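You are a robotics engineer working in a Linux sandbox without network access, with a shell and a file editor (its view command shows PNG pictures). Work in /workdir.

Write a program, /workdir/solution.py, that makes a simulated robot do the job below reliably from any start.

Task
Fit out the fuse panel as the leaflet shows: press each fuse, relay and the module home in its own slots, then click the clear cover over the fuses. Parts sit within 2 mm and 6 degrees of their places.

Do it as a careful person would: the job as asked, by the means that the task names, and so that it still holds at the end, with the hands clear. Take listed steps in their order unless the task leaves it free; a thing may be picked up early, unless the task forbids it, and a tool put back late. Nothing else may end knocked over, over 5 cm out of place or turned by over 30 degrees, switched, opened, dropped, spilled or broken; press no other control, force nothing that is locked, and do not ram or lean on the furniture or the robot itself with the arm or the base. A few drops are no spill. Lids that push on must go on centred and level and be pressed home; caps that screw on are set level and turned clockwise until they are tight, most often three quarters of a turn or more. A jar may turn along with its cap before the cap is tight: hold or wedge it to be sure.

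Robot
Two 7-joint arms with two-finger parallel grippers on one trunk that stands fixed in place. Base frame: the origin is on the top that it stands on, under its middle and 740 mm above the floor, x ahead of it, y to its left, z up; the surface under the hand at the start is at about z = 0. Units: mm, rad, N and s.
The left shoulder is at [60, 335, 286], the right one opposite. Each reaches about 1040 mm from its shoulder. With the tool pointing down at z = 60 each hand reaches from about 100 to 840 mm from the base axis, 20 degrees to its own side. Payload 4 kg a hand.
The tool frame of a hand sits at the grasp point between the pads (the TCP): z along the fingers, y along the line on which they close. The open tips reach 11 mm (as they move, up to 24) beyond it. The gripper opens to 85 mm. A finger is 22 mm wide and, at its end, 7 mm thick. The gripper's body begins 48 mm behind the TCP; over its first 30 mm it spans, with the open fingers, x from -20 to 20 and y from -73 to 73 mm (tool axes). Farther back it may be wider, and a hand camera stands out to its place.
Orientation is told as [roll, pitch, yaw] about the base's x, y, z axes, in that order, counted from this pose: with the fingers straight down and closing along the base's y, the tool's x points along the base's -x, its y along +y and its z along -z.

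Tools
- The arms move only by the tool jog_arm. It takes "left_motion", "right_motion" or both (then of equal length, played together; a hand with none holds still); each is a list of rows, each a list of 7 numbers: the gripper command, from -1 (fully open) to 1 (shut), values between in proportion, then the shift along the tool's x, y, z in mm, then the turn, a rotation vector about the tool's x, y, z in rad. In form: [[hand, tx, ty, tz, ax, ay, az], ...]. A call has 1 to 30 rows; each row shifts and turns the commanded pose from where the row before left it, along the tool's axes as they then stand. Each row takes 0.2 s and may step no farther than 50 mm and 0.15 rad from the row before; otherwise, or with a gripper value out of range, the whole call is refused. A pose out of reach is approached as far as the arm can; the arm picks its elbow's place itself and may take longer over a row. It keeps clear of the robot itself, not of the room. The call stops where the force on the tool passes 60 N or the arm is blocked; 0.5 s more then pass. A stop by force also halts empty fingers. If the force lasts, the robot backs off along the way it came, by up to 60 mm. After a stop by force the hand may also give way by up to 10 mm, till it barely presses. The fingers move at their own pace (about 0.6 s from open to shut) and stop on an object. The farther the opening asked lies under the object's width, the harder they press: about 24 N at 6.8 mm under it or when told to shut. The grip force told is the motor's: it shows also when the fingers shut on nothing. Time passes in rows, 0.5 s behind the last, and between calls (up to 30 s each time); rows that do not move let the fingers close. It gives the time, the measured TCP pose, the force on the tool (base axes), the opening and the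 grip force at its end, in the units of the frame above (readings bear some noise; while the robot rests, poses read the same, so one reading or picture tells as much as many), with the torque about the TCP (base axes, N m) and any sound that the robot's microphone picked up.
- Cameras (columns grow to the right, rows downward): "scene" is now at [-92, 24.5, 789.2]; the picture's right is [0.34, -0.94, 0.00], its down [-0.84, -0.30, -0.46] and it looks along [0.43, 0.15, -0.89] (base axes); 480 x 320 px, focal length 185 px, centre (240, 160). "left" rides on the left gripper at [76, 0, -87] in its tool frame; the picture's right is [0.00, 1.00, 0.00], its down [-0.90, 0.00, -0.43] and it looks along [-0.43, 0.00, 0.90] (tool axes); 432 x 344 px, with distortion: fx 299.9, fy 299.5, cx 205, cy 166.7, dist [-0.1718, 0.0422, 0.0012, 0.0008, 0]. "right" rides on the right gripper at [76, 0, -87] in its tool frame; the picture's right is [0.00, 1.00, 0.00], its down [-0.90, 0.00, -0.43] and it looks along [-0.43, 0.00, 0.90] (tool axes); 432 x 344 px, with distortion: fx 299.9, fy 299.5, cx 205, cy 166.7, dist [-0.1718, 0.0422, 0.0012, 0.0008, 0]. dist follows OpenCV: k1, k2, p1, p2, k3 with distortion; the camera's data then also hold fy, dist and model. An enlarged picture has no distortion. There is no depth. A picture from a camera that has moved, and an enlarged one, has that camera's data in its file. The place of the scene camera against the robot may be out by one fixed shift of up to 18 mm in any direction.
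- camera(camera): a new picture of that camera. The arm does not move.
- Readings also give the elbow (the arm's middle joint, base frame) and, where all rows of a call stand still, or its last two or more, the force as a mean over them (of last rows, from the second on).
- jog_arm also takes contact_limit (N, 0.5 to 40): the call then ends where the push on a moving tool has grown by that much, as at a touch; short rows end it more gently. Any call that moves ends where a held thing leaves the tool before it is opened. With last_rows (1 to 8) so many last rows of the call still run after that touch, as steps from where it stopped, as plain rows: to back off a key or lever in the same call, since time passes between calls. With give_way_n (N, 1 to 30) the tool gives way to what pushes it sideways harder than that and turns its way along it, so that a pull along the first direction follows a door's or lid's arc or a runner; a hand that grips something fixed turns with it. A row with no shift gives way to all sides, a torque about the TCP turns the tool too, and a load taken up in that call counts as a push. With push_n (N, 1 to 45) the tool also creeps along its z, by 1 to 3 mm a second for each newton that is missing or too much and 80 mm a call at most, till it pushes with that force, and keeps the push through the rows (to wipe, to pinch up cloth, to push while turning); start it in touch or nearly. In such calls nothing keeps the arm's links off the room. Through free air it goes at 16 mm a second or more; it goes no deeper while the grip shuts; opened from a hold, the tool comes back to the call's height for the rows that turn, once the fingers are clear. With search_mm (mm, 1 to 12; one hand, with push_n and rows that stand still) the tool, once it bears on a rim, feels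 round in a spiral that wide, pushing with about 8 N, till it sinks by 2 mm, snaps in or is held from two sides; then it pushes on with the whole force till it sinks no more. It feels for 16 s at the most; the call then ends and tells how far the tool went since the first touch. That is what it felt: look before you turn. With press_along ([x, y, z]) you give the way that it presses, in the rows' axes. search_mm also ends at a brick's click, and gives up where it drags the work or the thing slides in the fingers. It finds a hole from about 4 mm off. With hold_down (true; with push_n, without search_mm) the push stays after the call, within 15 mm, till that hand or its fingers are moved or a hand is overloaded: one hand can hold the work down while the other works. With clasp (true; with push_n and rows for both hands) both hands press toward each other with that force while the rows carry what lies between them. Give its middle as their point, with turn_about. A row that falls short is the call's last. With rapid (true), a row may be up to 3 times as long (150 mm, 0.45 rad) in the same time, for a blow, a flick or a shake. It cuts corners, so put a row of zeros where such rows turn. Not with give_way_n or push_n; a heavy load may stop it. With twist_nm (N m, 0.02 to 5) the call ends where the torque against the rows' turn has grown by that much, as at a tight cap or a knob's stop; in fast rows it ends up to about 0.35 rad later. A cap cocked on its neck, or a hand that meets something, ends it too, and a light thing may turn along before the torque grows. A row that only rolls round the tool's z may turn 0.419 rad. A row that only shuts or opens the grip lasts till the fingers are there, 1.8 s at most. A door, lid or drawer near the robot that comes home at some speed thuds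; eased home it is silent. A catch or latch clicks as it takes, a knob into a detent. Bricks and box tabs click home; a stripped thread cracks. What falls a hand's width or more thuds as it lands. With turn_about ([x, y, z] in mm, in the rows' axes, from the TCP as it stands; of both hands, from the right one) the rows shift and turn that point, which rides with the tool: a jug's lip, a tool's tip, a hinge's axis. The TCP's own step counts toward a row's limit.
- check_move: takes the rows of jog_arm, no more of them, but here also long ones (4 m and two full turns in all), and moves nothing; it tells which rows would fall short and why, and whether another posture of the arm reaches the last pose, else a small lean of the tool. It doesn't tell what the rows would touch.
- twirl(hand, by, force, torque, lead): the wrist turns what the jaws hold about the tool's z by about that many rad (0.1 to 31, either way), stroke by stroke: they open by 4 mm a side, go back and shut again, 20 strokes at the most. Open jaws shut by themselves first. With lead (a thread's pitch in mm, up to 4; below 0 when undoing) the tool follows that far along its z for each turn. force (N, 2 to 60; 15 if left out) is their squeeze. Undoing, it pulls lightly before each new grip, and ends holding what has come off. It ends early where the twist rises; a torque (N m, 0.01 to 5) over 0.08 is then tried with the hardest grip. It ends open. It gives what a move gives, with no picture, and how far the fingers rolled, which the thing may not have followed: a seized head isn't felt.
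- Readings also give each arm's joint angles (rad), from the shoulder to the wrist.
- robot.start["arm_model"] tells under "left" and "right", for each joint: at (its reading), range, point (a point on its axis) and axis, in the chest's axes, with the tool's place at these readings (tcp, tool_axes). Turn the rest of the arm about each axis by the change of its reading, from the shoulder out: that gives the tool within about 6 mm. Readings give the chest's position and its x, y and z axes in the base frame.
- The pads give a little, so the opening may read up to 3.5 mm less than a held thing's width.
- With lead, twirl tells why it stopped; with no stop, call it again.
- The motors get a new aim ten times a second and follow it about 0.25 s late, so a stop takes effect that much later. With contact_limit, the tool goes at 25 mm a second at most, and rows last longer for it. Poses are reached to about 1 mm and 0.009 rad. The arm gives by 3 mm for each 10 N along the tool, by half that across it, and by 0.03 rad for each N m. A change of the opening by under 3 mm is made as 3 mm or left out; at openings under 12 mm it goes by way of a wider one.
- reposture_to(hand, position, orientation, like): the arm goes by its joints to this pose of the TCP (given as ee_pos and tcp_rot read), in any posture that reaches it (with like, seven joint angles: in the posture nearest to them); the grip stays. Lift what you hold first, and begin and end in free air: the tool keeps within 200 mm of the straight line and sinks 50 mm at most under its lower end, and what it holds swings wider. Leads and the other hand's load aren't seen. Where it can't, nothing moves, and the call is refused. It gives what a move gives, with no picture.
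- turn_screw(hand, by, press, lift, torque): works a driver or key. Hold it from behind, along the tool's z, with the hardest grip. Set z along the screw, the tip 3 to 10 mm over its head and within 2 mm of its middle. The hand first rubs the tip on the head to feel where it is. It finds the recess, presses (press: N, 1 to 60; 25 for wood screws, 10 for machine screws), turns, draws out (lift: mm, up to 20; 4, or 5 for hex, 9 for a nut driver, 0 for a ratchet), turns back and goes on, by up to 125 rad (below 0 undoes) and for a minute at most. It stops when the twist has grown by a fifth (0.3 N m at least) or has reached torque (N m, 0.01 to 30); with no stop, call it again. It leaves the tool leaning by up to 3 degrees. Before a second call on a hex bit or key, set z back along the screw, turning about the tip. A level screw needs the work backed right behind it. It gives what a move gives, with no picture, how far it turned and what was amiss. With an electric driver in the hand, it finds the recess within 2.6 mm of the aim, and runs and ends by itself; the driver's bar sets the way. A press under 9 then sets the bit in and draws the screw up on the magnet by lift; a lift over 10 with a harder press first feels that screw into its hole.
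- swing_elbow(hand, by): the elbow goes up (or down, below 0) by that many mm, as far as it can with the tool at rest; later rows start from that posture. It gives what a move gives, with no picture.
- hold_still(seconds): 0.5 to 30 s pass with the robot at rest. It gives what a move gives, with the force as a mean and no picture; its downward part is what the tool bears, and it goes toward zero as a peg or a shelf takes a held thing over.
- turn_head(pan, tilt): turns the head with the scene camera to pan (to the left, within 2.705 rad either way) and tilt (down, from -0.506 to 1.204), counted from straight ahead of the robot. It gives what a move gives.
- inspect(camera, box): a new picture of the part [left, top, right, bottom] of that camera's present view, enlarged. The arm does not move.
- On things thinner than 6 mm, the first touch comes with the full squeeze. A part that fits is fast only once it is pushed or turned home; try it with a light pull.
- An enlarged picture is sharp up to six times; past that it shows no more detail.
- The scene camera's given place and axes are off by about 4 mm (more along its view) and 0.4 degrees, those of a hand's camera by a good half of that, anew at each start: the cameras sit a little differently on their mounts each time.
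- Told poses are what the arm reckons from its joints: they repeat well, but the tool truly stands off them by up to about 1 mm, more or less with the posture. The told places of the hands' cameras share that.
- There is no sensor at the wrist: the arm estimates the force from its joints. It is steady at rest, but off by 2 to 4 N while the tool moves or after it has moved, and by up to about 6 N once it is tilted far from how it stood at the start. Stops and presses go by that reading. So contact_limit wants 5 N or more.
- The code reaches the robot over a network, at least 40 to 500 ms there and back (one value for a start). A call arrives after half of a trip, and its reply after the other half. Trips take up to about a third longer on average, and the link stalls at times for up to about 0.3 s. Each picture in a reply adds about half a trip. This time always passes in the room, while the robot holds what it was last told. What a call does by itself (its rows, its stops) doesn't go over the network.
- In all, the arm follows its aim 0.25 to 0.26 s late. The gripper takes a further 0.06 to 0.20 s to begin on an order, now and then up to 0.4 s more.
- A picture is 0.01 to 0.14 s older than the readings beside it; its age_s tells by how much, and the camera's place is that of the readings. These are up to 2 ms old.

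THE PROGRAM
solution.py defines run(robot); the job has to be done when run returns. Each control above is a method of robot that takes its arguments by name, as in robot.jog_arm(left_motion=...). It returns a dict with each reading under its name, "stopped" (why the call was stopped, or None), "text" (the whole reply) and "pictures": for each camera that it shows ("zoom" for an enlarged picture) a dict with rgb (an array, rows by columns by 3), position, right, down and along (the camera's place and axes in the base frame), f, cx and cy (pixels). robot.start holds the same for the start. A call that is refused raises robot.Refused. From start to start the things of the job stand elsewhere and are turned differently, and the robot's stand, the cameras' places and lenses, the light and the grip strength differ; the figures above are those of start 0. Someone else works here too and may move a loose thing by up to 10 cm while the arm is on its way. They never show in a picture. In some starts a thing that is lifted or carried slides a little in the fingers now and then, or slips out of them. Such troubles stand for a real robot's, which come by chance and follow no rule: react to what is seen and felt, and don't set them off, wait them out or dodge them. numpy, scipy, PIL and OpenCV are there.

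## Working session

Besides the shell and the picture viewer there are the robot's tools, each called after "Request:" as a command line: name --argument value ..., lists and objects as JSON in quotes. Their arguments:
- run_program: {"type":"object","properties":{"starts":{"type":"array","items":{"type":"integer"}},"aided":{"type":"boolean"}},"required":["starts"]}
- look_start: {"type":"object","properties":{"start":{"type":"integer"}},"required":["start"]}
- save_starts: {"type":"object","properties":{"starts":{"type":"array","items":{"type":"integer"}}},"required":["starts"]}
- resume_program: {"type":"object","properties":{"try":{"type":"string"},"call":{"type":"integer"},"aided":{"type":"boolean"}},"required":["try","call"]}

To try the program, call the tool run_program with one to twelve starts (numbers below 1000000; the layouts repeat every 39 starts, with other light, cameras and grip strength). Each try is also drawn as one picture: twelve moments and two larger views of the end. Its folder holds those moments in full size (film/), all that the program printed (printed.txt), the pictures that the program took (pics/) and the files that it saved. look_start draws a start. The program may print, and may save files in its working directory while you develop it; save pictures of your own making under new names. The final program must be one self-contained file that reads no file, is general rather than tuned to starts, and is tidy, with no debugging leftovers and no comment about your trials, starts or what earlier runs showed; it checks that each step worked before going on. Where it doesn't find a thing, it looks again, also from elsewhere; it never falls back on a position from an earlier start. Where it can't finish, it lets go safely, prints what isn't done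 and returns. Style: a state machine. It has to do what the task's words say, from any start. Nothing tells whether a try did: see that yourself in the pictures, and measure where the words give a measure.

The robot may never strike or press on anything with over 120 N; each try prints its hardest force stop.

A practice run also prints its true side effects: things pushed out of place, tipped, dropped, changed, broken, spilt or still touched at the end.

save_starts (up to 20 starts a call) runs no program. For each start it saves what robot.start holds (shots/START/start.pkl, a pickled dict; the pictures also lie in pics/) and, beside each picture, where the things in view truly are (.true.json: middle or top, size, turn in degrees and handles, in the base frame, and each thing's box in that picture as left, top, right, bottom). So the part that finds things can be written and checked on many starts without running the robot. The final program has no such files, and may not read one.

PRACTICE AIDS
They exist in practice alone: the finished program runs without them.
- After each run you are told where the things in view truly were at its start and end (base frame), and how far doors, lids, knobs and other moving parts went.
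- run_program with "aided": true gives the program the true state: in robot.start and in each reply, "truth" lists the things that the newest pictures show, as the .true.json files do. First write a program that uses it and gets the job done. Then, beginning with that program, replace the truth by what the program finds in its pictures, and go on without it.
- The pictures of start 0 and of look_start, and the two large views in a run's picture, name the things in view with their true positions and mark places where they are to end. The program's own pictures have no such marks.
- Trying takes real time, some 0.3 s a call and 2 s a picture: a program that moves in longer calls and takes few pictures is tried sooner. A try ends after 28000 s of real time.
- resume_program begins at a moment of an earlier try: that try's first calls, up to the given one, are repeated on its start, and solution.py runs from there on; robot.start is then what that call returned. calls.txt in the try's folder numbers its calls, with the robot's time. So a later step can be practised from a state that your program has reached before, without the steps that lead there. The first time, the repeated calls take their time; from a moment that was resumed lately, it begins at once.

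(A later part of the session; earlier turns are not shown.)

```bash
cd /workdir && cat src/40_models.py src/50_hand.py
```

```text
# ------------------------------------------------------------------------------------------- the things of the job
# A part's frame lies in the middle of its seating face, z up, x and y along the panel's axes when it is plugged in.

RELAY_BLADES = ((0, 8.4, X), (0, -8.4, X), (-8.4, 0, X), (8, 0, Y))
FLASHER_BLADES = ((-2, 7.5, X), (-2, -7.5, X), (7, 0, Y))
FUSE_BLADES = ((0, 4.65, Y), (0, -4.65, Y))
MODULE_PLUGS = ((10, 20), (-14, 11))
PANEL_TOP, BLOCK_TOP, BLOCK_PLACE = 22.0, 29.0, (-29, 45)


class Kind:
    """What is known of one sort of part: its model, its body's size, how far its contacts reach, the turns about its
    axis in which it may lie, how much of its body the picking and the plugging hand cover, and how far from home its
    seat begins to resist."""

    def __init__(self, shape, size, reach, rolls, pick_cover, plug_cover, stall):
        self.shape, self.size, self.reach, self.rolls = shape, np.array(size, float), reach, rolls
        self.pick_cover, self.plug_cover, self.stall = pick_cover, plug_cover, stall
        self.height = self.size[2]
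        self.centre = np.array([0, 0, self.height / 2])
        self.radius = length(shape.corners - self.centre).max()


def with_blades(shape, blades, *measures):
    for x, y, across in blades:
        shape.blade(x, y, across, *measures)
    return shape


def fuse_shape():
    shape = Shape(0.9).box(4.4, 18.3, 0, 10.2, radius=0.4).box(5.4, 19.1, 10.2, 12.3, radius=0.4)
    return with_blades(shape, FUSE_BLADES, 5.2, 6.5, 0.65, 1.1)


def relay_shape():
    return with_blades(Shape(1.6).box(28, 28, 0, 26, radius=0.8), RELAY_BLADES, 6.3, 11, 0.8, 1.15)


def flasher_shape():
    shape = Shape(1.6, rolling=0.2).cone(15.3, 15.3, 0, 3).cone(15, 15, 3, 32).cone(15, 13, 32, 34)
    return with_blades(shape, FLASHER_BLADES, 6.3, 11, 0.8, 1.15)


def module_shape():
    shape = Shape(2.5).box(24, 58, 0, 44, radius=1.5)
    for y, width in MODULE_PLUGS:
        shape.box(10, width, -11, 0, y=y, radius=0.5, key=True)
    return shape


def cover_shape():
    return Shape(3.0).box(55.6, 87.6, 0, 23).box(8, 48, 23, 35, radius=1.0, key=True)


FUSE = Kind(fuse_shape(), (4.4, 18.3, 12.3), 6.5, [0], 5.5, 5.5, 4.7)
RELAY = Kind(relay_shape(), (28, 28, 26), 11, np.arange(4) * PI / 2, 10.5, 13, 5.5)
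FLASHER = Kind(flasher_shape(), (30, 30, 34), 11, np.arange(12) * PI / 6, 14, 17, 5.5)
MODULE = Kind(module_shape(), (24, 58, 44), 11, [0, PI], 20, 20, 5.5)
COVER = Kind(cover_shape(), (55.6, 87.6, 35), 0, [0], 0, 10, 4.0)
RIB_SIZE = np.array([8.0, 48.0, 12.0])

Step = collections.namedtuple("Step", "name kind colour seat")

# The leaflet's steps in their order, with the seats in the panel's frame.
LEAFLET = (
    Step("red fuse (LAMP 10)", FUSE, "red", (-14, 72, BLOCK_TOP)),
    Step("orange fuse (DIAL 5)", FUSE, "orange", (-14, 45, BLOCK_TOP)),
    Step("green fuse (MAIN 30)", FUSE, "green", (-14, 18, BLOCK_TOP)),
    Step("yellow fuse (FAN 20)", FUSE, "yellow", (-40, 72, BLOCK_TOP)),
    Step("blue fuse (IGN 15)", FUSE, "blue", (-40, 45, BLOCK_TOP)),
    Step("purple fuse (TAIL 3)", FUSE, "purple", (-40, 18, BLOCK_TOP)),
    Step("black relay (START)", RELAY, "grey", (33, 72, PANEL_TOP)),
    Step("blue relay (BEAM)", RELAY, "blue", (33, 26, PANEL_TOP)),
    Step("black relay (HORN)", RELAY, "grey", (33, -20, PANEL_TOP)),
    Step("ignition module", MODULE, "orange", (-25, -56, PANEL_TOP)),
    Step("flasher relay", FLASHER, "grey", (33, -70, PANEL_TOP)),
    Step("fuse cover", COVER, "grey", (*BLOCK_PLACE, PANEL_TOP)),
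)


def panel_shape():
    """The panel with the mouths of its slots; its frame lies on the bench under its middle, x toward the relays."""
    shape = Shape(2.0).box(120, 192, 4, PANEL_TOP).box(50, 82, PANEL_TOP, BLOCK_TOP, *BLOCK_PLACE)
    shape.samples[shape.samples[:, 2] < PANEL_TOP - 0.1, 14] = 0
    shape.box(127, 226, 0, 4, radius=1.0, weight=0.1)
    for _, kind, _, (x, y, z) in LEAFLET:
        blades = {FUSE: FUSE_BLADES, RELAY: RELAY_BLADES, FLASHER: FLASHER_BLADES}.get(kind, ())
        wide, narrow = (8.0, 3.6) if kind is FUSE else (8.85, 3.3)
        for blade_x, blade_y, across in blades:
            size = (wide, narrow) if across is X else (narrow, wide)
            shape.mark(*size, z, x + blade_x, y + blade_y, key=True)
        for plug_y, width in MODULE_PLUGS if kind is MODULE else ():
            shape.mark(13.1, width + 2.3, z, x, y + plug_y, key=True)
    return shape


def fixture_shape():
    """The panel, its bolts and the three wooden holders beside it."""
    shape = Shape(3.0).box(120, 192, 4, PANEL_TOP).box(50, 82, PANEL_TOP, BLOCK_TOP, *BLOCK_PLACE).box(127, 226, 0, 4)
    for x, y in itertools.product((-51, 51), (-104.5, 104.5)):
        shape.box(10, 10, 4, 9, x, y)
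    return shape.box(108, 108, 0, 14, -10, -200).box(52, 88, 0, 14, 103, -190).box(116, 96, 0, 14, -6, 195)


def surroundings_shape():
    """The room to keep out of, in the panel's frame: the wire spool, the gearbox station and the window."""
    shape = Shape(20.0).cone(75, 75, 0, 125, 335, 420).cone(24, 24, 0, 20, 38, -390).box(70, 130, 0, 120, 168, -500)
    shape.spacing = 2000.0
    return shape.box(300, 600, 0, 25, 90, -735).box(220, 460, 0, 270, 350, -680).box(100, 2400, 0, 900, 480)


def stand_shape():
    """The bench with the feet of the head's post and of the two arms."""
    shape = Shape(2000.0).box(3000, 3000, -50, 0)
    shape.spacing = 10.0
    return shape.cone(52, 52, 0, 400).cone(48, 48, 0, 400, 60, 330).cone(48, 48, 0, 400, 60, -330)


def leaflet_shape():
    """The leaning sheet; its frame lies in the middle of its foot, x toward its back."""
    return Shape(8.0).solid(rectangle(200, 420, 0, x=100), rectangle(4, 420, 265, x=137))


PANEL, FIXTURE, SURROUNDINGS = panel_shape(), fixture_shape(), surroundings_shape()
STAND, SHEET = stand_shape(), leaflet_shape()


# ------------------------------------------------------------------------------------------------------ the gripper

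PAD_HALF, PAD_ROUND = 11.0, 5.2
CAMERA_MOUNT = frame((76, 0, -87), Y, (-0.4302, 0, 0.9027))


def tip_depth(opening):
    """How far the fingertips reach beyond the TCP."""
    return np.sqrt(58.1 ** 2 - (opening / 2 - 5.2) ** 2) - 33.5


def add_pads(shape, opening, tip, layers, facets):
    arc = [(PAD_HALF + PAD_ROUND * (np.cos(a) - 1), tip + PAD_ROUND * (np.sin(a) - 1))
           for a in np.linspace(0, PI / 2, facets + 1)]
    outline = [(PAD_HALF, tip - 37.45)] + arc + [(-x, z) for x, z in arc[::-1]] + [(-PAD_HALF, tip - 37.45)]
    for side, layer in itertools.product((-1, 1), layers):
        shape.solid(*([(x, side * (opening / 2 + depth), z) for x, z in outline] for depth in layer), smooth=True)
    return shape


def add_hand(shape, opening):
    """Adds the pads' backings, the knuckles, the gripper's body, the camera and the wrist."""
    tip = tip_depth(opening)
    shape.spacing = 4.0
    for side in (-1, 1):
        shape.box(15, 7.5, tip - 37.5, tip - 6, y=side * (opening / 2 + 10.4), weight=0)
        shape.box(39, 28, tip - 62, tip - 35, y=side * (opening / 2 + 17), weight=0)
    shape.spacing = 12.0
    shape.box(40, 132, -85, -48, weight=0).box(76, 76, -150, -78, weight=0).box(88, 88, -330, -150, weight=0)
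    return shape


def pad_shape(opening):
    """The hand as a camera sees it: only the pads have edges to be fitted."""
    tip = tip_depth(opening)
    shape = add_pads(Shape(1.2), opening, tip, ((0.1, 1.6), (1.6, 6.7)), 6)
    heel = shape.samples[:, 2] < tip - 37.4
    shape.samples[heel, 13] = 0
    shape.samples[heel & (shape.samples[:, 0] < PAD_HALF - 0.1), 14] = 0
    return add_hand(shape, opening)


@functools.lru_cache(maxsize=64)
def hand_shape(opening, trim=0.0):
    """The room that the hand takes up, with its fingertips shorter by `trim`."""
    return add_hand(add_pads(Shape(2.0), opening, tip_depth(opening) - trim, ((0, 6.7),), 2), opening)


@functools.lru_cache(maxsize=64)
def whole_hand_shape(opening, trim=0.0):
    return copy.deepcopy(hand_shape(opening, trim)).box(66, 50, -128, -72, x=68)


# --------------------------------------------------------------------------------------------------------- one hand

WRIST_LENGTH, ARM_LENGTH = 309.5, 722.0
JOINT_STIFFNESS = np.array([1.2e6] * 4 + [3e5] * 3)


class Setback(Exception):
    """A step did not work; the state machine decides how to go on."""


class Hand:
    """One arm with its gripper and camera."""

    def __init__(self, robot, readings, name):
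        self.robot, self.readings, self.name = robot, readings, name
        self.side = 1 if name == "left" else -1
        self.shoulder = np.array([60.0, 335.0 * self.side, 286.0])
        self.lens = robot.start["pictures"][name]
        self.mount = CAMERA_MOUNT
        self.asked_opening = 85.0
        self.sighted = None
        self.heard = []
        self.rest = pointing_down(self.shoulder + (250, 230 * self.side, 60), 0.7 * self.side)

    @property
    def pose(self):
        """The tool's pose. A picture's camera data tell it more exactly than the readings do."""
        if self.sighted is not None:
            return self.sighted
        axes = Rotation.from_euler("xyz", self.readings[self.name + "_tcp_rot"]).as_matrix()
        return pose(self.readings[self.name + "_ee_pos"], axes * (-1, 1, -1))

    @property
    def opening(self):
        return self.readings[self.name + "_grip_width"]

    @property
    def force(self):
        return np.array(self.readings[self.name + "_ft_force"], float)

    @property
    def shape(self):
        return hand_shape(round(self.opening, 1))

    @property
    def is_holding(self):
        return self.asked_opening == 0 and self.opening > 2.5

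    @property
    def snapped(self):
        return self.heard[-1:] in (["snap"], ["click"])

    @property
    def give(self):
        """How far, and which way, the tool yields to each newton that pushes it up."""
        model, bent, joints = self.robot.start["arm_model"][self.name], np.eye(4), []
        for angle, at, point, axis in zip(self.readings[self.name + "_joint angles"], model["at"],
                                          np.array(model["point"]), model["axis"]):
            joints.append((apply(bent, point), bent[:3, :3] @ axis))
            bent = bent @ pose(point) @ turn(axis, angle - at) @ pose(-point)
        levers = np.array([np.cross(axis, apply(bent, model["tcp"]) - point) for point, axis in joints])
        return levers.T @ (levers[:, 2] / JOINT_STIFFNESS) + 0.32 * Z

    def motion(self, rows):
        grip = 1 - 2 * self.asked_opening / 85
        return {self.name + "_motion": [[grip] + [float(value) for value in row] for row in rows]}

    def jog(self, rows, **options):
        """Plays the rows and tells why they were stopped, if they were."""
        for first in range(0, len(rows), 30):
            reply = self.robot.jog_arm(**self.motion(rows[first:first + 30]), **options)
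            self.readings.update(reply)
            self.sighted = None
            self.heard += re.findall(r"snap|click|pop", "".join(re.findall(r"heard:.*", reply["text"])))
            if reply["stopped"]:
                return reply["stopped"]
        return None

    def grip(self, opening):
        self.asked_opening = float(np.clip(opening, 0, 85))
        self.jog([np.zeros(6)])

    def move(self, *goals, pace=45.0, **options):
        """Goes through the poses on straight lines, `pace` mm a row at most."""
        return self.jog(rows_through(subdivided([self.pose, *goals], pace)), **options)

    def press(self, home, stall, forces):
        """Pushes the tool down to `home` against a resistance that begins `stall` mm above it, with one force after
        the other till something snaps, and eases off. The arm's give is made up for, so that the push is straight."""
        give, aim = self.give, self.pose
        path = [shift(z=stall) @ home, pose(Z * stall - give * 12) @ home]
        for force in forces:
            path.append(pose(-give * force) @ home)
            stopped = self.jog(rows_through(subdivided([aim, *path], 3.0)))
            if stopped:
                raise Setback(f"the push was stopped ({stopped})")
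            aim, path = path[-1], []
            log("push", force, vec(inverse(home) @ self.pose)[:3] * (1, 1, -1), self.force, self.heard)
            if self.snapped:
                break
        self.jog(rows_through([aim, self.pose]))

    def bearings(self, tool):
        """A pose told as the wrist's distance and heading from the shoulder, the TCP's height, the turn of the
        wrist and the lean of the tool. Paths that are straight in these keep the joints within their ranges."""
        wrist = apply(tool, -WRIST_LENGTH * Z) - self.shoulder
        lean = unit(np.cross(-Z, tool[:3, 2])) * np.arccos(np.clip(-tool[2, 2], -1, 1))
        roll = wrap(heading_of((turn(lean, -1) @ tool)[:3, 0]) - heading_of(wrist))
        return np.r_[length(wrist[:2]), heading_of(wrist), tool[2, 3], roll, lean]

    def pose_at(self, bearings):
        distance, heading, height, roll = bearings[:4]
        tool = turn(bearings[4:], 1) @ pointing_down((0, 0, 0), heading + roll)
        place = self.shoulder + distance * toward(heading) + WRIST_LENGTH * tool[:3, 2]
        return pose((place[0], place[1], height)) @ tool

    def route(self, goal, height):
        """The poses of a way that rises to the height, swings round the shoulder and comes down to the goal."""
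        start, end = self.bearings(self.pose), self.bearings(goal)
        wound = -self.side * self.readings[self.name + "_joint angles"][6]
        start[3] = wound + wrap(start[3] - wound)
        if abs(end[3] - start[3]) > PI and abs(end[3]) > 3.0:
            end[3] = start[3] + wrap(end[3] - start[3])
        for bearings in (start, end):
            bearings[2] = max(bearings[2], height)
            rise = apply(self.pose_at(bearings), -WRIST_LENGTH * Z)[2] - self.shoulder[2]
            bearings[0] = min(bearings[0], np.sqrt(ARM_LENGTH ** 2 - rise ** 2))
        count = 1 + int(length((end - start) * (0.01, 4, 0, 1.5, 2, 2, 2)))
        return [self.pose_at(start + (end - start) * k / count) for k in range(count + 1)] + [goal]

    def travel(self, route):
        goal = route[-1]
        stopped = self.move(*route)
        if not stopped and not self.is_at(goal):
            stopped = self.move(goal)
        if stopped or not self.is_at(goal):
            raise Setback(f"the {self.name} hand did not get where it was sent ({stopped})")

    def is_at(self, goal):
        distance, angle = apart(self.pose, goal)
        return distance < 4 and angle < 0.04

    def spans(self, tool, margin=0.0):
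        """Whether the arm's length suits a pose."""
        return 250 + margin < length(apply(tool, -WRIST_LENGTH * Z) - self.shoulder) < ARM_LENGTH - margin

    def reaches(self, route):
        """Whether the arm can go through these poses."""
        try:
            rows = rows_through([self.pose, *route])
            return "fall short" not in self.robot.check_move(**self.motion(rows))["text"]
        except self.robot.Refused:
            return False

    def picture(self, point, radius):
        """An enlarged picture of a ball round a point that is given in the tool's frame."""
        local = apply(inverse(self.mount), point)
        slope = local[:2] / max(local[2], 1)
        spread = min(slope @ slope, 2.0)
        bend = self.lens.get("dist", (0, 0))
        middle = (self.lens["cx"], self.lens["cy"]) + self.lens["f"] * slope * (
            1 + bend[0] * spread + bend[1] * spread ** 2)
        picture = enlarged(self.robot, self.name, middle, self.lens["f"] * radius / max(local[2], 1))
        self.sighted = told_camera(picture) @ inverse(CAMERA_MOUNT)
        return picture

    def look(self, point, radius, blockers=()):
        """A view of a ball round a point, in the base frame."""
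        picture = self.picture(apply(inverse(self.pose), point), radius)
        return View(picture, self.pose @ self.mount, [(self.shape, self.pose), *blockers])

    def look_in_hand(self, point, radius):
        """The same in the tool's frame."""
        return View(self.picture(point, radius), self.mount, [(self.shape, np.eye(4))])

    def calibrate(self):
        """Finds how the camera really sits on the gripper from pictures of the finger pads."""
        count = 0
        for opening in (60, 45, 85):
            self.grip(opening)
            view = View(self.picture((6, 0, 4), opening / 2 + 10), self.mount)
            guesses = [pose(self.mount[:3, 2] * depth) for depth in (-6, -3, 0, 3, 6)]
            fit = search(pad_shape(self.opening), [view], guesses, 2 if count else 8,
                         (4, 4, 4, 0.001, 0.001, 0.003), slide=self.mount[:3, 2])[0]
            if fit.score > 0.55:
                count += 1
                self.mount = turn(rotvec(fit.pose), -1 / count) @ pose(-fit.pose[:3, 3] / count) @ self.mount
        return count > 1


def told_camera(picture):
    return frame(picture["position"], picture["right"], picture["along"])


def enlarged(robot, camera, middle, half_height):
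    size = np.array(robot.start["pictures"][camera]["rgb"].shape[1::-1])
    half = size / size[1] * np.clip(half_height, size[1] / 12, size[1] / 2)
    middle = np.clip(middle, half, size - half)
    box = [int(round(edge)) for edge in np.r_[middle - half, middle + half]]
    return robot.inspect(camera=camera, box=box)["pictures"]["zoom"]


def subdivided(poses, pace):
    """The poses with enough others between them that each step makes a row."""
    steps = [poses[0]]
    for end in poses[1:]:
        start = steps[-1]
        twist, way = rotvec(start[:3, :3].T @ end[:3, :3]), end[:3, 3] - start[:3, 3]
        count = int(np.ceil(max(length(way) / pace, length(twist) / 0.145) - 1e-4))
        steps += [pose(way * k / count) @ start @ turn(twist, k / count) for k in range(1, count + 1)]
    return steps if len(steps) > 1 else steps * 2


def rows_through(poses):
    steps = [inverse(start) @ end for start, end in zip(poses, poses[1:])]
    return [np.r_[step[:3, 3], rotvec(step)] for step in steps]
```

```bash
cd /workdir && cat src/60_bench.py src/65_spot.py src/70_grasp.py
```

```text
# -------------------------------------------------------------------------------------------------------- the bench

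LEVELS = (4.0, 14.0, PANEL_TOP, BLOCK_TOP)


class Thing:
    """A part as it was last seen."""

    def __init__(self, kind, colour, where):
        self.kind, self.colour, self.pose = kind, colour, where

    @property
    def place(self):
        return apply(self.pose, self.kind.centre)

    def covers(self, place):
        return self.kind.shape.clearance(apply(inverse(self.pose), [(*place[:2], self.place[2])]))[0] < 4


class Bench:
    """Where everything is known to be."""

    def __init__(self):
        self.panel = self.sheet = None
        self.loose, self.fitted = [], []

    def seat(self, step):
        return self.panel @ pose(step.seat)

    @property
    def things(self):
        return self.loose + [Thing(step.kind, step.colour, self.seat(step)) for step in self.fitted]

    @property
    def tall_obstacles(self):
        found = [(STAND, np.eye(4)), (SURROUNDINGS, self.panel), (SHEET, self.sheet)]
        return [(shape, where) for shape, where in found if where is not None]

    def low_obstacles(self, place, without=None):
        return [(FIXTURE, self.panel)] + [(thing.kind.shape, thing.pose) for thing in self.things
                                          if thing is not without and length(thing.place[:2] - place[:2]) < 130]

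    def obstacles(self, place, without=None):
        return self.tall_obstacles + self.low_obstacles(place, without)

    def floor(self, points):
        """The height of the highest surface under each point, give or take a few mm."""
        local = apply(inverse(self.panel), points)
        heights = np.zeros(len(points))
        for level in LEVELS:
            inside = FIXTURE.clearance(local * (1, 1, 0) + (level - 0.01) * Z) < 0
            heights[inside & (points[:, 2] > level - 3)] = level
        return heights

    def footing(self, view, place, rise):
        """The point of support of a thing that the view shows at a place, with its middle `rise` above that point."""
        for level in (*LEVELS[::-1], 0.0):
            middle = view.on_level(view.project(place), level + rise)
            if self.floor(middle[None])[0] >= level:
                return middle - rise * Z

    def settled(self, kind, where, eye):
        """A fitted pose slid along the line of sight till it rests on what lies under it."""
        corners = apply(where, kind.shape.corners)
        gap = (corners[:, 2] - self.floor(corners)).min()
        sight = apply(where, kind.centre) - eye
        return pose(-sight * gap / sight[2]) @ where if abs(gap) < 4 + length(sight) / 100 else where

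    def free_places(self, hands):
        """Places on the bare bench that the hands reach well, the roomiest first."""
        places = np.array([(x, y, 8.0) for x in range(130, 520, 20) for y in range(-260, 261, 20)])
        room = np.full(len(places), 55.0)
        for shape, where in self.tall_obstacles[1:] + [(FIXTURE, self.panel)] + [
                (thing.kind.shape, thing.pose) for thing in self.loose]:
            room = np.minimum(room, shape.clearance(apply(inverse(where), places)))
        stretch = np.max([np.abs(length(places[:, :2] - hand.shoulder[:2]) - 470) for hand in hands], 0)
        merits = room - 0.05 * stretch - np.maximum(stretch - 170, 0) - np.maximum(170 - length(places), 0)
        return places[np.argsort(-merits)] * (1, 1, 0)


# ------------------------------------------------------------------------------------------------- spotting the parts

HUES = {"red": 355, "orange": 27, "yellow": 53, "green": 135, "blue": 215, "purple": 272}
CELLS = np.array(list(itertools.product((np.arange(10) + 0.5) / 10 - 0.5, repeat=3)))
LAST = [0, 0, 0]

# For each size of spot: how far round it the bench is bare, the contrast that it usually has, and what it may be.
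SPOT_SIZES = ((18, 0.35, (FUSE,)), (32, 0.27, (RELAY, FLASHER)), (60, 0.19, (MODULE, COVER)))


def top_view(view, middle, radius, step, height):
    """A picture's tones as seen from straight above, the points that they belong to, and which of these show."""
    offsets = np.arange(-radius, radius + 1, step)
    points = np.stack([*np.meshgrid(offsets, offsets), np.zeros((len(offsets),) * 2)], -1) + (*middle[:2], height)
    tones = cv2.remap(view.blurred(1.2), view.project(points).astype(np.float32), None, cv2.INTER_LINEAR)
    coarse = points[::3, ::3]
    shown = view.shows(coarse.reshape(-1, 3)).reshape(coarse.shape[:2])
    return tones, points, shown.repeat(3, 0).repeat(3, 1)[:len(offsets), :len(offsets)]


def peaks(scores, least, apart_by):
    """The cells that beat all others near them, the best first."""
    best = cv2.dilate(scores.astype(np.float32), np.ones((2 * apart_by + 1,) * 2))
    cells = np.argwhere((scores.astype(np.float32) >= best) & (scores > least))
    return sorted(map(tuple, cells), key=lambda cell: -scores[cell])


def spots(view, middle, radius, size, least):
    """Places whose colour differs from all that lies about `size` mm round them, the plainest first."""
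    cells = 8
    tones, points, shown = top_view(view, middle, radius + size, size / cells, min(20, size - 12))
    tones = cv2.GaussianBlur(tones * np.float32((0.3, 1, 1)), (0, 0), 1.2)
    contrasts = []
    for angle in np.arange(12) * PI / 6:
        roll = np.round(cells * toward(angle)[:2]).astype(int)
        contrast = length(tones - np.roll(tones, roll, (0, 1)))
        contrasts.append(np.where(np.roll(shown, roll, (0, 1)), contrast, np.inf))
    contrasts = np.sort(contrasts, 0)
    scores = np.where(shown & np.isfinite(contrasts[8]), (contrasts[0] + contrasts[1]) / 2, 0)
    scores, points = scores[cells:-cells, cells:-cells], points[cells:-cells, cells:-cells]
    return [points[cell] for cell in peaks(scores, least, 5)]


def panel_places(view):
    """Places where a grey slab of the panel's size lies on the yellowish bench, the likeliest first."""
    step = 6
    tones, points, shown = top_view(view, (300, 0), 720, step, PANEL_TOP)
    greyness = np.where(shown, tones[..., 2], 0).astype(np.float32)
    sides = [np.roll(cv2.blur(greyness, box), roll, (0, 1))
             for box, roll in (((5, 30), (0, 14)), ((5, 30), (0, -14)), ((20, 5), (23, 0)), ((20, 5), (-23, 0)))]
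    scores = cv2.blur(greyness, (19, 31)) - np.sort(sides, 0)[1:].mean(0)
    return [points[cell] * (1, 1, 0) for cell in peaks(scores * (np.abs(points[..., 0] - 300) < 200), 0.05, 10)]


def colour_at(view, points):
    """The name of the colour that the view shows at these points."""
    pixels = view.project(points[view.shows(points)]).round().astype(int)
    colours = view.rgb[pixels[:, 1], pixels[:, 0]].astype(float)
    if not len(colours):
        return None
    brightness = colours.max(1)
    colours = colours[brightness <= max(240, np.percentile(brightness, 20))]
    hue, saturation, value = cv2.cvtColor(np.median(colours, 0).astype(np.float32)[None, None], cv2.COLOR_RGB2HSV)[0, 0]
    LAST[:] = hue, saturation, value
    if saturation < 0.4:
        return "grey"
    return min(HUES, key=lambda name: abs(wrap(np.radians(hue - HUES[name]))))


def colour_of(view, kind, where):
    return colour_at(view, apply(where, kind.centre + 0.7 * CELLS * kind.size))


def resting_poses(kind, place, odd):
    """The poses in which a part usually rests at a place, or the odd ones: tilted, on end or sunk in a hole."""
    lying = [turn(Y, PI / 2) @ turn(Z, roll) for roll in kind.rolls[::1 + 2 * (kind is FLASHER)]]
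    attitudes = [np.eye(4)] if kind is COVER else lying
    if odd:
        tilt = 0.55 if kind is FUSE else 0.3
        attitudes = [turn(axis, tilt) @ attitude for attitude in attitudes[:2] for axis in (X, Y, -X, -Y)]
        attitudes += [turn(X, PI), turn(X, PI / 2), lying[0] if kind is COVER else np.eye(4)]
    rises = [-apply(attitude, kind.shape.corners - kind.centre)[:, 2].min() for attitude in attitudes]
    sunk = [(np.eye(4), rises[-1] - 12)] if odd and kind is not COVER else []
    return [pose(place + Z * rise) @ turn(Z, heading) @ attitude @ pose(-kind.centre)
            for attitude, rise in [*zip(attitudes, rises), *sunk] for heading in np.arange(24) * PI / 12]


def recognise(kind, view, place, odd):
    """The best fit of a kind of part that rests near a place."""
    tilt = 0.25 if odd else 0.06
    return search(kind.shape, [view], resting_poses(kind, place, odd), 4 + kind.radius / 2,
                  (9, 9, 3, tilt, tilt, 1))[0]


def rolled(kind, where):
    """The poses that a part's body can't tell from the given one."""
    return [where @ turn(Z, roll) for roll in kind.rolls]


# -------------------------------------------------------------------------------------------------- choosing a grasp

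PLUG, OFFER, FETCH = "plug", "offer", "fetch"
TIP_TRIM, LEAST_CLEARANCE = 2.0, 1.2
MOST_LEAN = 0.85


class Grasp:
    """A way to take a part: to plug it in as it is held, to offer it to the other hand, or only to fetch it."""

    def __init__(self, purpose, tool, width, handle, cost):
        self.purpose, self.tool, self.width, self.handle, self.cost = purpose, tool, width, handle, cost
        self.opening = None

    @property
    def share(self):
        """How much of the piece that is gripped lies between the pads."""
        inside = apply(inverse(self.tool), self.handle)
        beyond = np.column_stack([np.abs(inside[:, 0]) - PAD_HALF, inside[:, 2] - tip_depth(self.width)])
        return (length(np.maximum(beyond + PAD_ROUND, 0)) < PAD_ROUND).mean()

    def fit_in(self, thing, obstacles):
        """Draws the hand back and narrows it till it touches nothing else; tells whether a hold is left."""
        while self.share >= 0.17:
            room = clearance(whole_hand_shape(round(self.width), TIP_TRIM), self.tool, obstacles)
            for play in (12, 7, 4.5) if room >= LEAST_CLEARANCE else ():
                room = clearance(whole_hand_shape(round(self.width + play), TIP_TRIM), self.tool,
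                                 obstacles + [(thing.kind.shape, thing.pose)])
                if room >= LEAST_CLEARANCE:
                    self.opening = self.width + play
                    return True
            self.tool = self.tool @ shift(z=-np.clip(LEAST_CLEARANCE + 0.05 - room, 0.3, 2))
        return False


def grasps_of(thing):
    """All the ways to take a part, whatever stands round it, the best first."""
    kind, where = thing.kind, thing.pose
    upright = where[2, 2] > 0.8
    if kind is FLASHER and abs(where[2, 2]) < 0.7:
        where = where @ turn(Z, heading_of(where[2, :2]))
    size = RIB_SIZE if kind is COVER and upright else kind.size
    centre = Z * (kind.height - size[2] / 2)
    axes, handle, found = where[:3, :3].T, apply(where, centre + CELLS * size), []
    for closing, facing in itertools.product(range(3), (1, -1)):
        down = max({0, 1, 2} - {closing}, key=lambda index: abs(axes[index, 2]))
        side = 3 - closing - down
        contacts = kind.reach * (closing == 2)
        width = size[closing] + contacts
        if abs(axes[closing, 2]) > 0.5 or width > 70:
            continue
        square = frame(apply(where, centre - Z * contacts / 2), facing * axes[side],
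                       -np.sign(axes[down, 2]) * axes[down])
        depth = min(size[down] / 2 + 1.5, 9)
        ways = [(FETCH, along * size[side], depth, pitch, 5 + 2 * abs(along) + 0.2 * contacts + width / 50)
                for along in ((0, 0.5, -0.5, 0.9, -0.9) if kind is FUSE else (0, 0.3, -0.3))
                for pitch in (0, 0.3, -0.3, 0.6, -0.6)]
        any_side = kind in (RELAY, FLASHER)
        if upright and (closing == 0 or any_side):
            ways.append((PLUG, 0, kind.plug_cover - size[2] / 2, 0, 0))
        if side == 2 and facing == -1 and kind is not COVER and (closing == 1 or any_side):
            along = kind.height / 2 - kind.pick_cover + PAD_HALF
            ways += [(OFFER, along, depth, pitch, 1) for pitch in (0, 0.2, -0.2)]
        for purpose, along, depth, pitch, cost in ways:
            tool = square @ turn(Y, pitch) @ shift(along, 0, depth + abs(pitch) * 4 - tip_depth(width))
            if tool[2, 2] < -0.7:
                awry = laying_down(kind, inverse(tool) @ where)[1] if purpose == FETCH else 0
                found.append(Grasp(purpose, tool, width, handle, cost + 3 * abs(pitch) + 5 * awry))
    return sorted(found, key=lambda grasp: grasp.cost)


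def laying_down(kind, held):
    """The lean of the tool, from pointing down, that brings a held part nearest to its usual resting pose, and the
    angle that is still missing then."""
    ups = [Z] if kind is COVER else [X, -X] + [Y, -Y] * (kind is RELAY)
    if kind is FLASHER:
        ups = [unit(-held[2, :3] * (1, 1, 0) - 1e-3 * held[0, :3] * (1, 1, 0))]
    up = min((held[:3, :3] @ up for up in ups), key=lambda up: up[2])
    angle = np.arccos(np.clip(-up[2], -1, 1))
    return turn(unit(np.cross(up, -Z) + 1e-6 * Y), min(angle, MOST_LEAN)), max(angle - MOST_LEAN, 0)


def pinched(kind, held):
    """The nearest pose in which a part sits square and centred between the pads."""
    across = held[1, :3]
    square = np.where(np.abs(across) == np.abs(across).max(), across, 0)
    if kind is FLASHER and not square[2]:
        square = across * (1, 1, 0)
    middle = apply(held, kind.shape.middle)
    return pose(middle * (1, 0, 1)) @ turn(np.cross(held[:3, :3] @ unit(square), Y), 1) @ pose(-middle) @ held


def plug_grip(kind, part, cover, closing):
    """The tool's pose with the fingers over the top `cover` mm of a part, closing as near along `closing` as the
    part's sides allow."""
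    sides = {RELAY: (X, Y, -X, -Y), FLASHER: (closing @ part[:3, :3] * (1, 1, 0),)}.get(kind, (X, -X))
    side = max((part[:3, :3] @ unit(side) for side in sides), key=lambda side: side @ closing)
    place = apply(part, Z * (kind.height - cover + tip_depth(kind.size[0])))
    return frame(place, np.cross(side, -part[:3, 2]), -part[:3, 2])
```

```bash
cd /workdir && cat src/80_job.py src/85_pick.py
```

```text
# ------------------------------------------------------------------------------------------------ the state machine

MOST_ROUNDS = 12
MEETING_PLACE = np.array([350.0, 0.0, 165.0])
TILES = sorted(itertools.product((-185, 0, 175), (-300, -100, 100, 300)), key=lambda tile: abs(tile[1] - 40))


class Job:
    """Each state is a method that returns the next state. A state that finds its step gone wrong raises Setback."""

    def __init__(self, robot):
        self.robot, self.readings = robot, dict(robot.start)
        self.left, self.right = self.hands = [Hand(robot, self.readings, name) for name in ("left", "right")]
        self.bench = Bench()
        self.rounds = collections.Counter()
        self.setbacks_in_a_row = 0
        self.failed_grasps = []
        self.step = self.thing = self.grasp = self.last_seen = None
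        self.holder = self.held = self.held_own_view = None
        self.plug_tries = 0

    def run(self):
        state = self.prepare
        while state:
            log("--", state.__name__)
            try:
                state = state()
            except (Setback, self.robot.Refused) as setback:
                print(f"{self.step.name if self.step else 'setting up'}: {setback}")
                log("SETBACK", self.step and self.step.name, state.__name__, setback)
                self.setbacks_in_a_row += 1
                state = self.recover if self.setbacks_in_a_row < 8 else self.finish

    @property
    def kind(self):
        return self.step.kind

    @property
    def seat(self):
        return self.bench.seat(self.step)

    def other(self, hand):
        return self.right if hand is self.left else self.left

    # ------------------------------------------------------------------------------------------------ getting about

    def way(self, hand, goal, *onward):
        """A clear route to a goal, if the arm can go it and on through the further poses."""
        def room(tool):
            return clearance(whole_hand_shape(round(hand.asked_opening, -1)), tool, self.bench.tall_obstacles)

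        if all(hand.spans(tool) for tool in (goal, *onward)):
            needed = min(20, room(hand.pose), room(goal)) - 2
            for height in (145, 215, 300) if self.bench.sheet is not None else (300,):
                route = hand.route(goal, height)
                if all(room(tool) > needed for tool in subdivided(route[:-1], 45)) and hand.reaches([*route, *onward]):
                    return route
        return None

    def send(self, hand, goal):
        route = self.way(hand, goal)
        if not route:
            raise Setback(f"the {hand.name} hand has no way to where it is needed")
        hand.travel(route)

    def park(self, hand):
        if not hand.is_at(hand.rest):
            hand.travel(self.way(hand, hand.rest) or hand.route(hand.rest, 300))

    def look_over(self, place, radius, turned=0.0):
        """Takes the handiest hand above a place and looks at it; None if no hand gets there."""
        options, obstacles = [], self.bench.tall_obstacles
        ground = place + rectangle(140, 140, 3)
        for hand, standoff, roll in itertools.product(self.hands, (50, -10, 120), np.arange(-3, 5) * PI / 4):
            heading = heading_of(place - hand.shoulder) + roll
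            tool = pointing_down(place + standoff * toward(heading) + 200 * Z, heading)
            hidden = STAND.hides(ground, apply(tool, hand.mount[:3, 3])).sum()
            cost = (0.3 * abs(roll - turned) + 0.02 * abs(standoff - 50) + 0.5 * hidden
                    + apart(hand.pose, tool)[0] / 400)
            if hand.spans(tool, 10):
                options.append((cost, hand, tool))
        for _, hand, tool in sorted(options, key=lambda option: option[0]):
            if clearance(whole_hand_shape(85), tool, obstacles) > 25:
                self.park(self.other(hand))
                hand.asked_opening = 85
                route = self.way(hand, tool)
                if route:
                    hand.travel(route)
                    return hand, hand.look(place, radius, obstacles)
        return None, None

    # ------------------------------------------------------------------------------------------------------ finding

    def prepare(self):
        for hand in self.hands:
            for heading in (0, 1.2, -1.2):
                hand.travel(hand.route(hand.rest @ turn(Z, heading), 300))
                if hand.calibrate():
                    break
            else:
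                raise Setback(f"the {hand.name} camera does not make out its fingers")
            self.park(hand)
            log(hand.name, vec(inverse(CAMERA_MOUNT) @ hand.mount))
        return self.find_panel

    def scene_view(self, place=None, radius=None):
        picture = self.robot.camera(camera="scene")["pictures"]["scene"]
        view = View(picture, told_camera(picture))
        if place is not None:
            picture = enlarged(self.robot, "scene", view.project(place), radius / view.pixel_size(place))
        return View(picture, told_camera(picture))

    def find_panel(self):
        """Finds the panel and its leaflet with the head's camera, and measures the panel with a hand's."""
        bench, spread = self.bench, (30, 30, 3, 0.005, 0.005, 0.1)
        for pan in (None, 0.0, 0.6, -0.6):
            if pan is not None:
                self.robot.turn_head(pan=pan, tilt=1.1)
            for place in panel_places(self.scene_view())[:3]:
                view = self.scene_view(place, 170)
                panel = search(PANEL, [view], [pose(place) @ turn(Z, angle) for angle in (0, 0.1, -0.1)], 45, spread)[0]
                note("scene panel", panel, view, PANEL)
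                if panel.score < 0.35:
                    continue
                view = self.scene_view(apply(panel.pose, (340, 0, 130)), 380)
                guesses = [panel.pose @ shift(245, y) @ turn(Z, angle) for y in (-90, 0, 90) for angle in (0, 0.1, -0.1)]
                sheet = search(SHEET, [view], guesses, 70, spread)[0]
                note("sheet", sheet, view, SHEET)
                bench.panel, bench.sheet = panel.pose, sheet.pose
                _, view = self.look_over(panel.pose[:3, 3] * (1, 1, 0), 135)
                guess = pose(panel.pose[:3, 3] * (1, 1, 0)) @ turn(Z, heading_of(panel.pose[:3, 0]))
                close = search(PANEL, [view] if view else [], [guess], 30, (20, 20, 1, 0.003, 0.003, 0.05))[0]
                note("panel", close, view, PANEL)
                if close.score > 0.5 and sheet.score > 0.35:
                    bench.panel, bench.sheet = close.pose, pose((close.pose - panel.pose)[:3, 3]) @ sheet.pose
                    return self.survey
                for hand in self.hands:
                    self.park(hand)
                bench.panel = bench.sheet = None
        raise Setback("the panel and its leaflet are not to be seen")

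    def missing(self, kind):
        """The colours of the parts of a kind that are still to be found."""
        wanted = collections.Counter(step.colour for step in LEAFLET if step.kind is kind)
        return wanted - collections.Counter(thing.colour for thing in self.bench.things if thing.kind is kind)

    def sweep(self, tile, thorough=False, turned=0.0):
        """Looks over one tile of the bench and adds the parts that it shows to the known ones."""
        bench = self.bench
        hand, view = self.look_over(tile, 150, turned)
        for size, contrast, kinds in SPOT_SIZES if hand else ():
            for place in spots(view, tile, 140, size, contrast / (1 + 1.5 * thorough))[:10]:
                colour = colour_at(view, place + CELLS * size / 3)
                likely = [kind for kind in kinds if self.missing(kind)
                          and (thorough or kind is FUSE or colour in self.missing(kind))]
                outside = SURROUNDINGS.clearance(apply(inverse(bench.panel), [place]))[0] < -2
                if likely and not outside and not any(thing.covers(place) for thing in bench.things):
                    self.identify(hand, place, likely, thorough or size < 20)

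    def identify(self, hand, place, kinds, also_odd):
        bench = self.bench
        view = hand.look(place, max(kind.radius for kind in kinds) * 1.3 + 8, bench.obstacles(place))
        best = None
        for odd in (False, True)[:1 + also_odd]:
            for kind in kinds:
                fit = recognise(kind, view, bench.footing(view, place, kind.size[0] / 2), odd)
                if not best or fit.merit > best[1].merit + 0.05 * odd:
                    best = kind, fit
            if best[1].score > 0.72:
                break
        kind, fit = best
        thing = Thing(kind, colour_of(view, kind, fit.pose), bench.settled(kind, fit.pose, view.eye))
        good = fit.score > 0.55 and any(step.kind is kind and step.colour == thing.colour for step in LEAFLET)
        note(f"{'FOUND' if good else 'no'} {NAMES[kind]} {thing.colour} {np.round(LAST, 2)} {thing.place.round()}", fit, view, kind.shape)
        if good and not any(known.covers(thing.place) for known in bench.things):
            bench.loose.append(thing)

    def survey(self):
        for tile in TILES:
            if any(self.missing(step.kind) for step in LEAFLET):
                self.sweep(apply(self.bench.panel, (*tile, 0)))
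        return self.choose

    def wanted(self):
        """The known loose parts that suit the present step."""
        return [thing for thing in self.bench.loose if (thing.kind, thing.colour) == (self.kind, self.step.colour)]

    def seek(self):
        """Looks for the present step's part, from where it was last seen outward, and then more closely."""
        tiles = [apply(self.bench.panel, (*tile, 0)) for tile in TILES]
        if self.last_seen is not None:
            tiles = sorted([self.last_seen * (1, 1, 0), *tiles], key=lambda tile: length(tile - self.last_seen))
        near = [(tile, thorough, 0) for thorough in (False, True) for tile in tiles[:2]] * (self.last_seen is not None)
        for tile, thorough, turned in near + [(tile, thorough, turned) for thorough, turned in (
                (False, 0), (True, PI / 2), (True, -PI / 2)) for tile in tiles]:
            self.sweep(tile, thorough, turned)
            if self.wanted():
                return self.approach
        self.rounds[self.step] += MOST_ROUNDS // 2
        raise Setback("the part is nowhere to be seen")

    def choose(self):
        """Takes up the first open step of the leaflet; the cover goes on only over a full set of fuses."""
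        open_steps = [step for step in LEAFLET if step not in self.bench.fitted]
        fuses_in = all(step.kind is not FUSE for step in open_steps)
        steps = [step for step in open_steps if self.rounds[step] < MOST_ROUNDS and (fuses_in or step.kind is not COVER)]
        if not steps:
            return self.finish
        if steps[0] is not self.step:
            self.step, self.last_seen, self.failed_grasps = steps[0], None, []
        log("=====", self.step.name)
        self.rounds[self.step] += 1
        self.thing = self.holder = None
        self.plug_tries = self.setbacks_in_a_row = 0
        return self.approach if self.wanted() else self.seek

    # ------------------------------------------------------------------------------------------------------ picking

    def can_plug(self, hand):
        return hand.spans(pointing_down(self.seat[:3, 3] + Z * (self.kind.height + self.kind.reach + 35), 0), 4)

    def takers(self, grasp):
        """The hands that can carry a grasp through to its purpose, the better placed first."""
        hands = [hand for hand in self.hands if hand.spans(grasp.tool) and (
            grasp.purpose == FETCH or self.can_plug(hand if grasp.purpose == PLUG else self.other(hand)))]
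        return sorted(hands, key=lambda hand: abs(length(grasp.tool[:2, 3] - hand.shoulder[:2]) - 440))

    def approach(self):
        """Chooses a grasp and goes to just above it."""
        options = [(grasp, thing) for thing in self.wanted() for grasp in grasps_of(thing)]
        for grasp, thing in sorted(options, key=lambda option: option[0].cost):
            hands = self.takers(grasp)
            if not hands or not grasp.fit_in(thing, self.bench.obstacles(thing.place, thing)):
                continue
            if any(np.dot(apart(grasp.tool, tool), (1, 20)) < 5 for tool in self.failed_grasps):
                continue
            for hand in hands:
                self.park(self.other(hand))
                hand.asked_opening = min(85, grasp.opening + 14)
                route = self.way(hand, grasp.tool @ shift(z=-70), grasp.tool)
                if route:
                    self.thing, self.grasp, self.holder, self.last_seen = thing, grasp, hand, thing.place
                    log("grasp", hand.name, grasp.purpose, grasp.cost, grasp.width, grasp.opening, grasp.share)
                    hand.travel(route)
                    return self.pick
        self.thing = self.wanted()[0]
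        self.last_seen, self.failed_grasps = self.thing.place, []
        raise Setback("there is no way to take the part")

    def look_closely(self, hand, thing):
        """Measures a loose part anew; tells whether it lies about as it was thought to."""
        kind, before = thing.kind, thing.pose
        view = hand.look(apply(before, kind.shape.middle), kind.radius + 10, self.bench.obstacles(thing.place, thing))
        tilt = 0.04 if np.abs(before[2, :3]).max() > 0.99 else 0.2
        fit = search(kind.shape, [view], rolled(kind, before), 7, (3, 3, 2, tilt, tilt, 0.1))[0]
        if fit.score < 0.7:
            footing = self.bench.footing(view, thing.place, kind.size[0] / 2)
            fit = max([fit] + [recognise(kind, view, footing, odd) for odd in (False, True)], key=lambda fit: fit.merit)
        note("above", fit, view, kind.shape, before)
        if fit.score < 0.45:
            raise Setback("the part is no longer there")
        thing.pose = self.bench.settled(kind, fit.pose, view.eye)
        return apart(thing.pose, before, kind.centre)[0] < 9 and thing.pose[:3, 2] @ before[:3, 2] > 0.95

    def pick(self):
        thing, hand, planned = self.thing, self.holder, self.grasp
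        if hand.move(planned.tool @ shift(z=-28 - thing.kind.radius / 3), pace=5, contact_limit=8):
            self.failed_grasps.append(planned.tool)
            raise Setback("the hand met something")
        as_thought = self.look_closely(hand, thing)
        alike = [grasp for grasp in grasps_of(thing) if (grasp.purpose, grasp.width) == (planned.purpose, planned.width)]
        grasp = min(alike, key=lambda grasp: np.dot(apart(grasp.tool, planned.tool), (1, 40)), default=None)
        if not as_thought or not grasp or not grasp.fit_in(thing, self.bench.obstacles(thing.place, thing)):
            hand.move(hand.pose @ shift(z=-30))
            return self.choose
        self.failed_grasps.append(grasp.tool)
        hand.grip(grasp.opening)
        hand.move(grasp.tool @ shift(z=-28))
        hand.move(grasp.tool @ shift(z=-6), pace=4, contact_limit=8)
        if apart(hand.pose, grasp.tool)[0] < 8:
            hand.move(grasp.tool, pace=2, contact_limit=8)
        if apart(hand.pose, grasp.tool)[0] > 2.5:
            raise Setback("the fingers met something")
        hand.grip(0)
        log("width", hand.opening, hand.force, self.readings[hand.name + "_finger_force"])
        if not max(grasp.width - 3.5, 2.5) < hand.opening < grasp.width + 2:
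            hand.grip(grasp.opening)
            raise Setback("the fingers did not shut on the part")
        self.held = pinched(thing.kind, inverse(hand.pose) @ thing.pose)
        self.bench.loose.remove(thing)
        self.thing, self.failed_grasps = None, self.failed_grasps[:-1]
        if hand.move(shift(z=15) @ hand.pose, shift(z=15) @ hand.pose @ shift(z=-35), pace=10) or not hand.is_holding:
            raise Setback("the part did not come up with the hand")
        return {PLUG: self.show, OFFER: self.hand_over, FETCH: self.put_down}[grasp.purpose]

    def put_down(self):
        """Lays the held part on a free piece of bench, where it can be taken in a better way."""
        hand, kind = self.holder, self.kind
        self.park(self.other(hand))
        fit = self.fit_in_hand([self.own_view()], self.held)
        self.held = fit.pose if fit.score > 0.5 else self.held
        lean, _ = laying_down(kind, self.held)
        outline = np.vstack([apply(self.held, kind.shape.corners), hand.shape.corners])
        for place, roll in itertools.product(self.bench.free_places(self.hands)[:40:4], (0, 1, -1, 2, -2, 3)):
            tool = pointing_down((0, 0, 0), heading_of(place - hand.shoulder) + roll) @ lean
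            middle = apply(tool @ self.held, kind.centre)
            tool = pose(place - (*middle[:2], apply(tool, outline)[:, 2].min())) @ tool
            room = clearance(whole_hand_shape(round(hand.opening + 10)), shift(z=8) @ tool, self.bench.obstacles(place))
            route = room > 3 and self.way(hand, shift(z=40) @ tool, tool)
            if route:
                hand.travel(route)
                hand.move(shift(z=8) @ tool, pace=5, contact_limit=8)
                hand.move(shift(z=-1) @ tool, pace=2, contact_limit=5)
                hand.grip(min(85, hand.opening + 12))
                hand.move(hand.pose @ shift(z=-45), pace=10)
                self.last_seen = place
                return self.choose
        raise Setback("there is no free place for the part")

    # ------------------------------------------------------------------------------------------------- handing over

    def own_view(self):
        return self.holder.look_in_hand(apply(self.held, self.kind.shape.middle), self.kind.radius + 8)

    def fit_in_hand(self, views, guess):
        """The held part's pose in the tool's frame, also where it has slid or turned between the fingers."""
        kind, spread = self.kind, (3, 0.1, 3, 0.003, 0.2, 0.003)
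        guess = pinched(kind, guess)
        fit = refine(kind.shape, views, guess, spread, 1.5)
        if fit.score < 0.7:
            middle = apply(guess, kind.shape.middle)
            sight = unit(middle - views[0].eye)
            guesses = [pinched(kind, pose(middle + sight * depth) @ turn(Y, angle) @ pose(-middle) @ guess)
                       for angle in np.arange(-4, 5) * 0.13 for depth in (-4, 0, 4)]
            fits = search(kind.shape, views, guesses, 10, (3, 0.5, 3, 0.003, 0.2, 0.003), sight, keep=4)
            fit = max(fit, refine(kind.shape, views, pinched(kind, fits[0].pose), spread, 1.0),
                      key=lambda fit: fit.merit)
        return fit

    def measure_held(self, views):
        """Takes the held part's pose, and the turn that its contacts show, from views in the holder's frame."""
        kind, fit = self.kind, self.fit_in_hand(views, self.held)
        if len(kind.rolls) > 1:
            fits = [refine(kind.shape, views, guess, (1, 0.1, 1, 0.003, 0.03, 0.003), 1.5) for guess in rolled(kind, fit.pose)]
            log("rolls", np.array([f.key_score for f in fits]))
            fit = max(fits, key=lambda fit: fit.merit)
        colour = colour_of(views[0], kind, fit.pose)
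        note(f"held {self.holder.name} {colour} {np.round(LAST, 2)}", fit, views[0], kind.shape, self.held)
        if fit.score < 0.4:
            raise Setback("the part can't be made out in the fingers")
        self.held = fit.pose

    def watch_held(self, giver, taker):
        """Measures the held part with both cameras, once each has seen where the other hand's pads really are.
        Returns the taker's pose in the giver's frame."""
        kind, lens = self.kind, inverse(giver.mount)
        middle = apply(self.holder.pose @ self.held, kind.shape.middle)
        tips = apply(taker.pose, Z * (tip_depth(taker.opening) - 8))
        from_giver = giver.look_in_hand(apply(inverse(giver.pose), (middle + tips) / 2),
                                        kind.radius + 8 + length(middle - tips) / 3)
        from_taker = taker.look_in_hand(apply(inverse(taker.pose), middle), kind.radius + 10)
        between = inverse(giver.pose) @ taker.pose
        part = [(kind.shape, lens @ (between if self.holder is taker else np.eye(4)) @ self.held)]
        view = from_giver.moved(lens, part)
        fit = refine(pad_shape(taker.opening), [view], lens @ between, (1.5, 1.5, 0.02, 0.001, 0.001, 0.002), 2.5)
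        note("taker pads", fit, view, pad_shape(taker.opening), lens @ between)
        between = giver.mount @ fit.pose if fit.score > 0.4 else between
        if self.holder is giver:
            view = from_taker.moved(lens @ between, part)
            fit = refine(pad_shape(giver.opening), [view], lens, (0.2, 0.2, 1.5, 0.001, 0.001, 0.002), 2.0)
            note("giver pads", fit, view, pad_shape(giver.opening), lens)
            between = inverse(fit.pose) @ lens @ between if fit.score > 0.35 else between
        into = np.eye(4) if self.holder is giver else inverse(between)
        self.measure_held([from_giver.moved(into, [(taker.shape, into @ between)]),
                           from_taker.moved(into @ between, [(giver.shape, into)])])
        if self.holder is taker:
            self.held_own_view = self.fit_in_hand([from_taker], self.held).pose
        return between

    def offering_pose(self, giver):
        return frame(MEETING_PLACE + 14 * giver.side * Y, (0, giver.side, -1), (0, -giver.side, -1))

    def hand_over(self):
        giver, kind = self.holder, self.kind
        taker = self.other(giver)
        self.send(giver, self.offering_pose(giver))
        self.measure_held([self.own_view()])
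        closing = Z * np.sign(np.cross(giver.pose[:3, 2], giver.pose[:3, 0])[0])
        grip = giver.pose @ plug_grip(kind, self.held, kind.plug_cover, closing)
        taker.asked_opening = kind.size[0] + 20
        self.send(taker, grip @ shift(z=-90))
        taker.move(grip @ shift(z=-kind.plug_cover - 7), pace=20)
        between = self.watch_held(giver, taker)
        for cover in np.arange(kind.plug_cover, 0.6 * kind.plug_cover, -0.2):
            grip = plug_grip(kind, self.held, cover, closing)
            if clearance(hand_shape(round(kind.size[0])), grip, [(giver.shape, np.eye(4))]) > 1.2:
                break
        else:
            raise Setback("too little of the part stands out of the fingers")
        taker.asked_opening = kind.size[0] + 12
        stopped = taker.move(taker.pose @ inverse(between) @ grip, pace=4, contact_limit=8)
        taker.grip(0)
        log("taken", cover, stopped, taker.opening, taker.force, giver.force)
        if not taker.is_holding or not kind.size[0] - 3.5 < taker.opening < kind.size[0] + 2.5:
            raise Setback("the other hand did not shut on the part")
        giver.grip(giver.opening + 14)
        self.holder, self.held = taker, inverse(grip) @ self.held
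        giver.asked_opening = min(85, giver.asked_opening + 20)
        giver.move(giver.pose @ shift(z=-32), pace=12)
        return self.measure

    def show(self):
        """Brings a part that is held by its top before the other hand's camera."""
        hand, kind = self.holder, self.kind
        watcher = self.other(hand)
        post = self.offering_pose(watcher)
        top = apply(post, (-kind.height - 5, 0, 20))
        self.send(hand, frame(top, X, post[:3, 0]) @ shift(z=kind.plug_cover - tip_depth(hand.opening)))
        watcher.asked_opening = 85
        self.send(watcher, post @ shift(z=-90))
        watcher.move(post @ shift(z=-25 - kind.size[0] / 2), pace=20)
        return self.measure

    def measure(self):
        watcher = self.other(self.holder)
        if not self.holder.is_holding:
            raise Setback("the part has left the fingers")
        self.watch_held(watcher, self.holder)
        watcher.move(watcher.pose @ shift(z=-60))
        self.park(watcher)
        return self.plug
```

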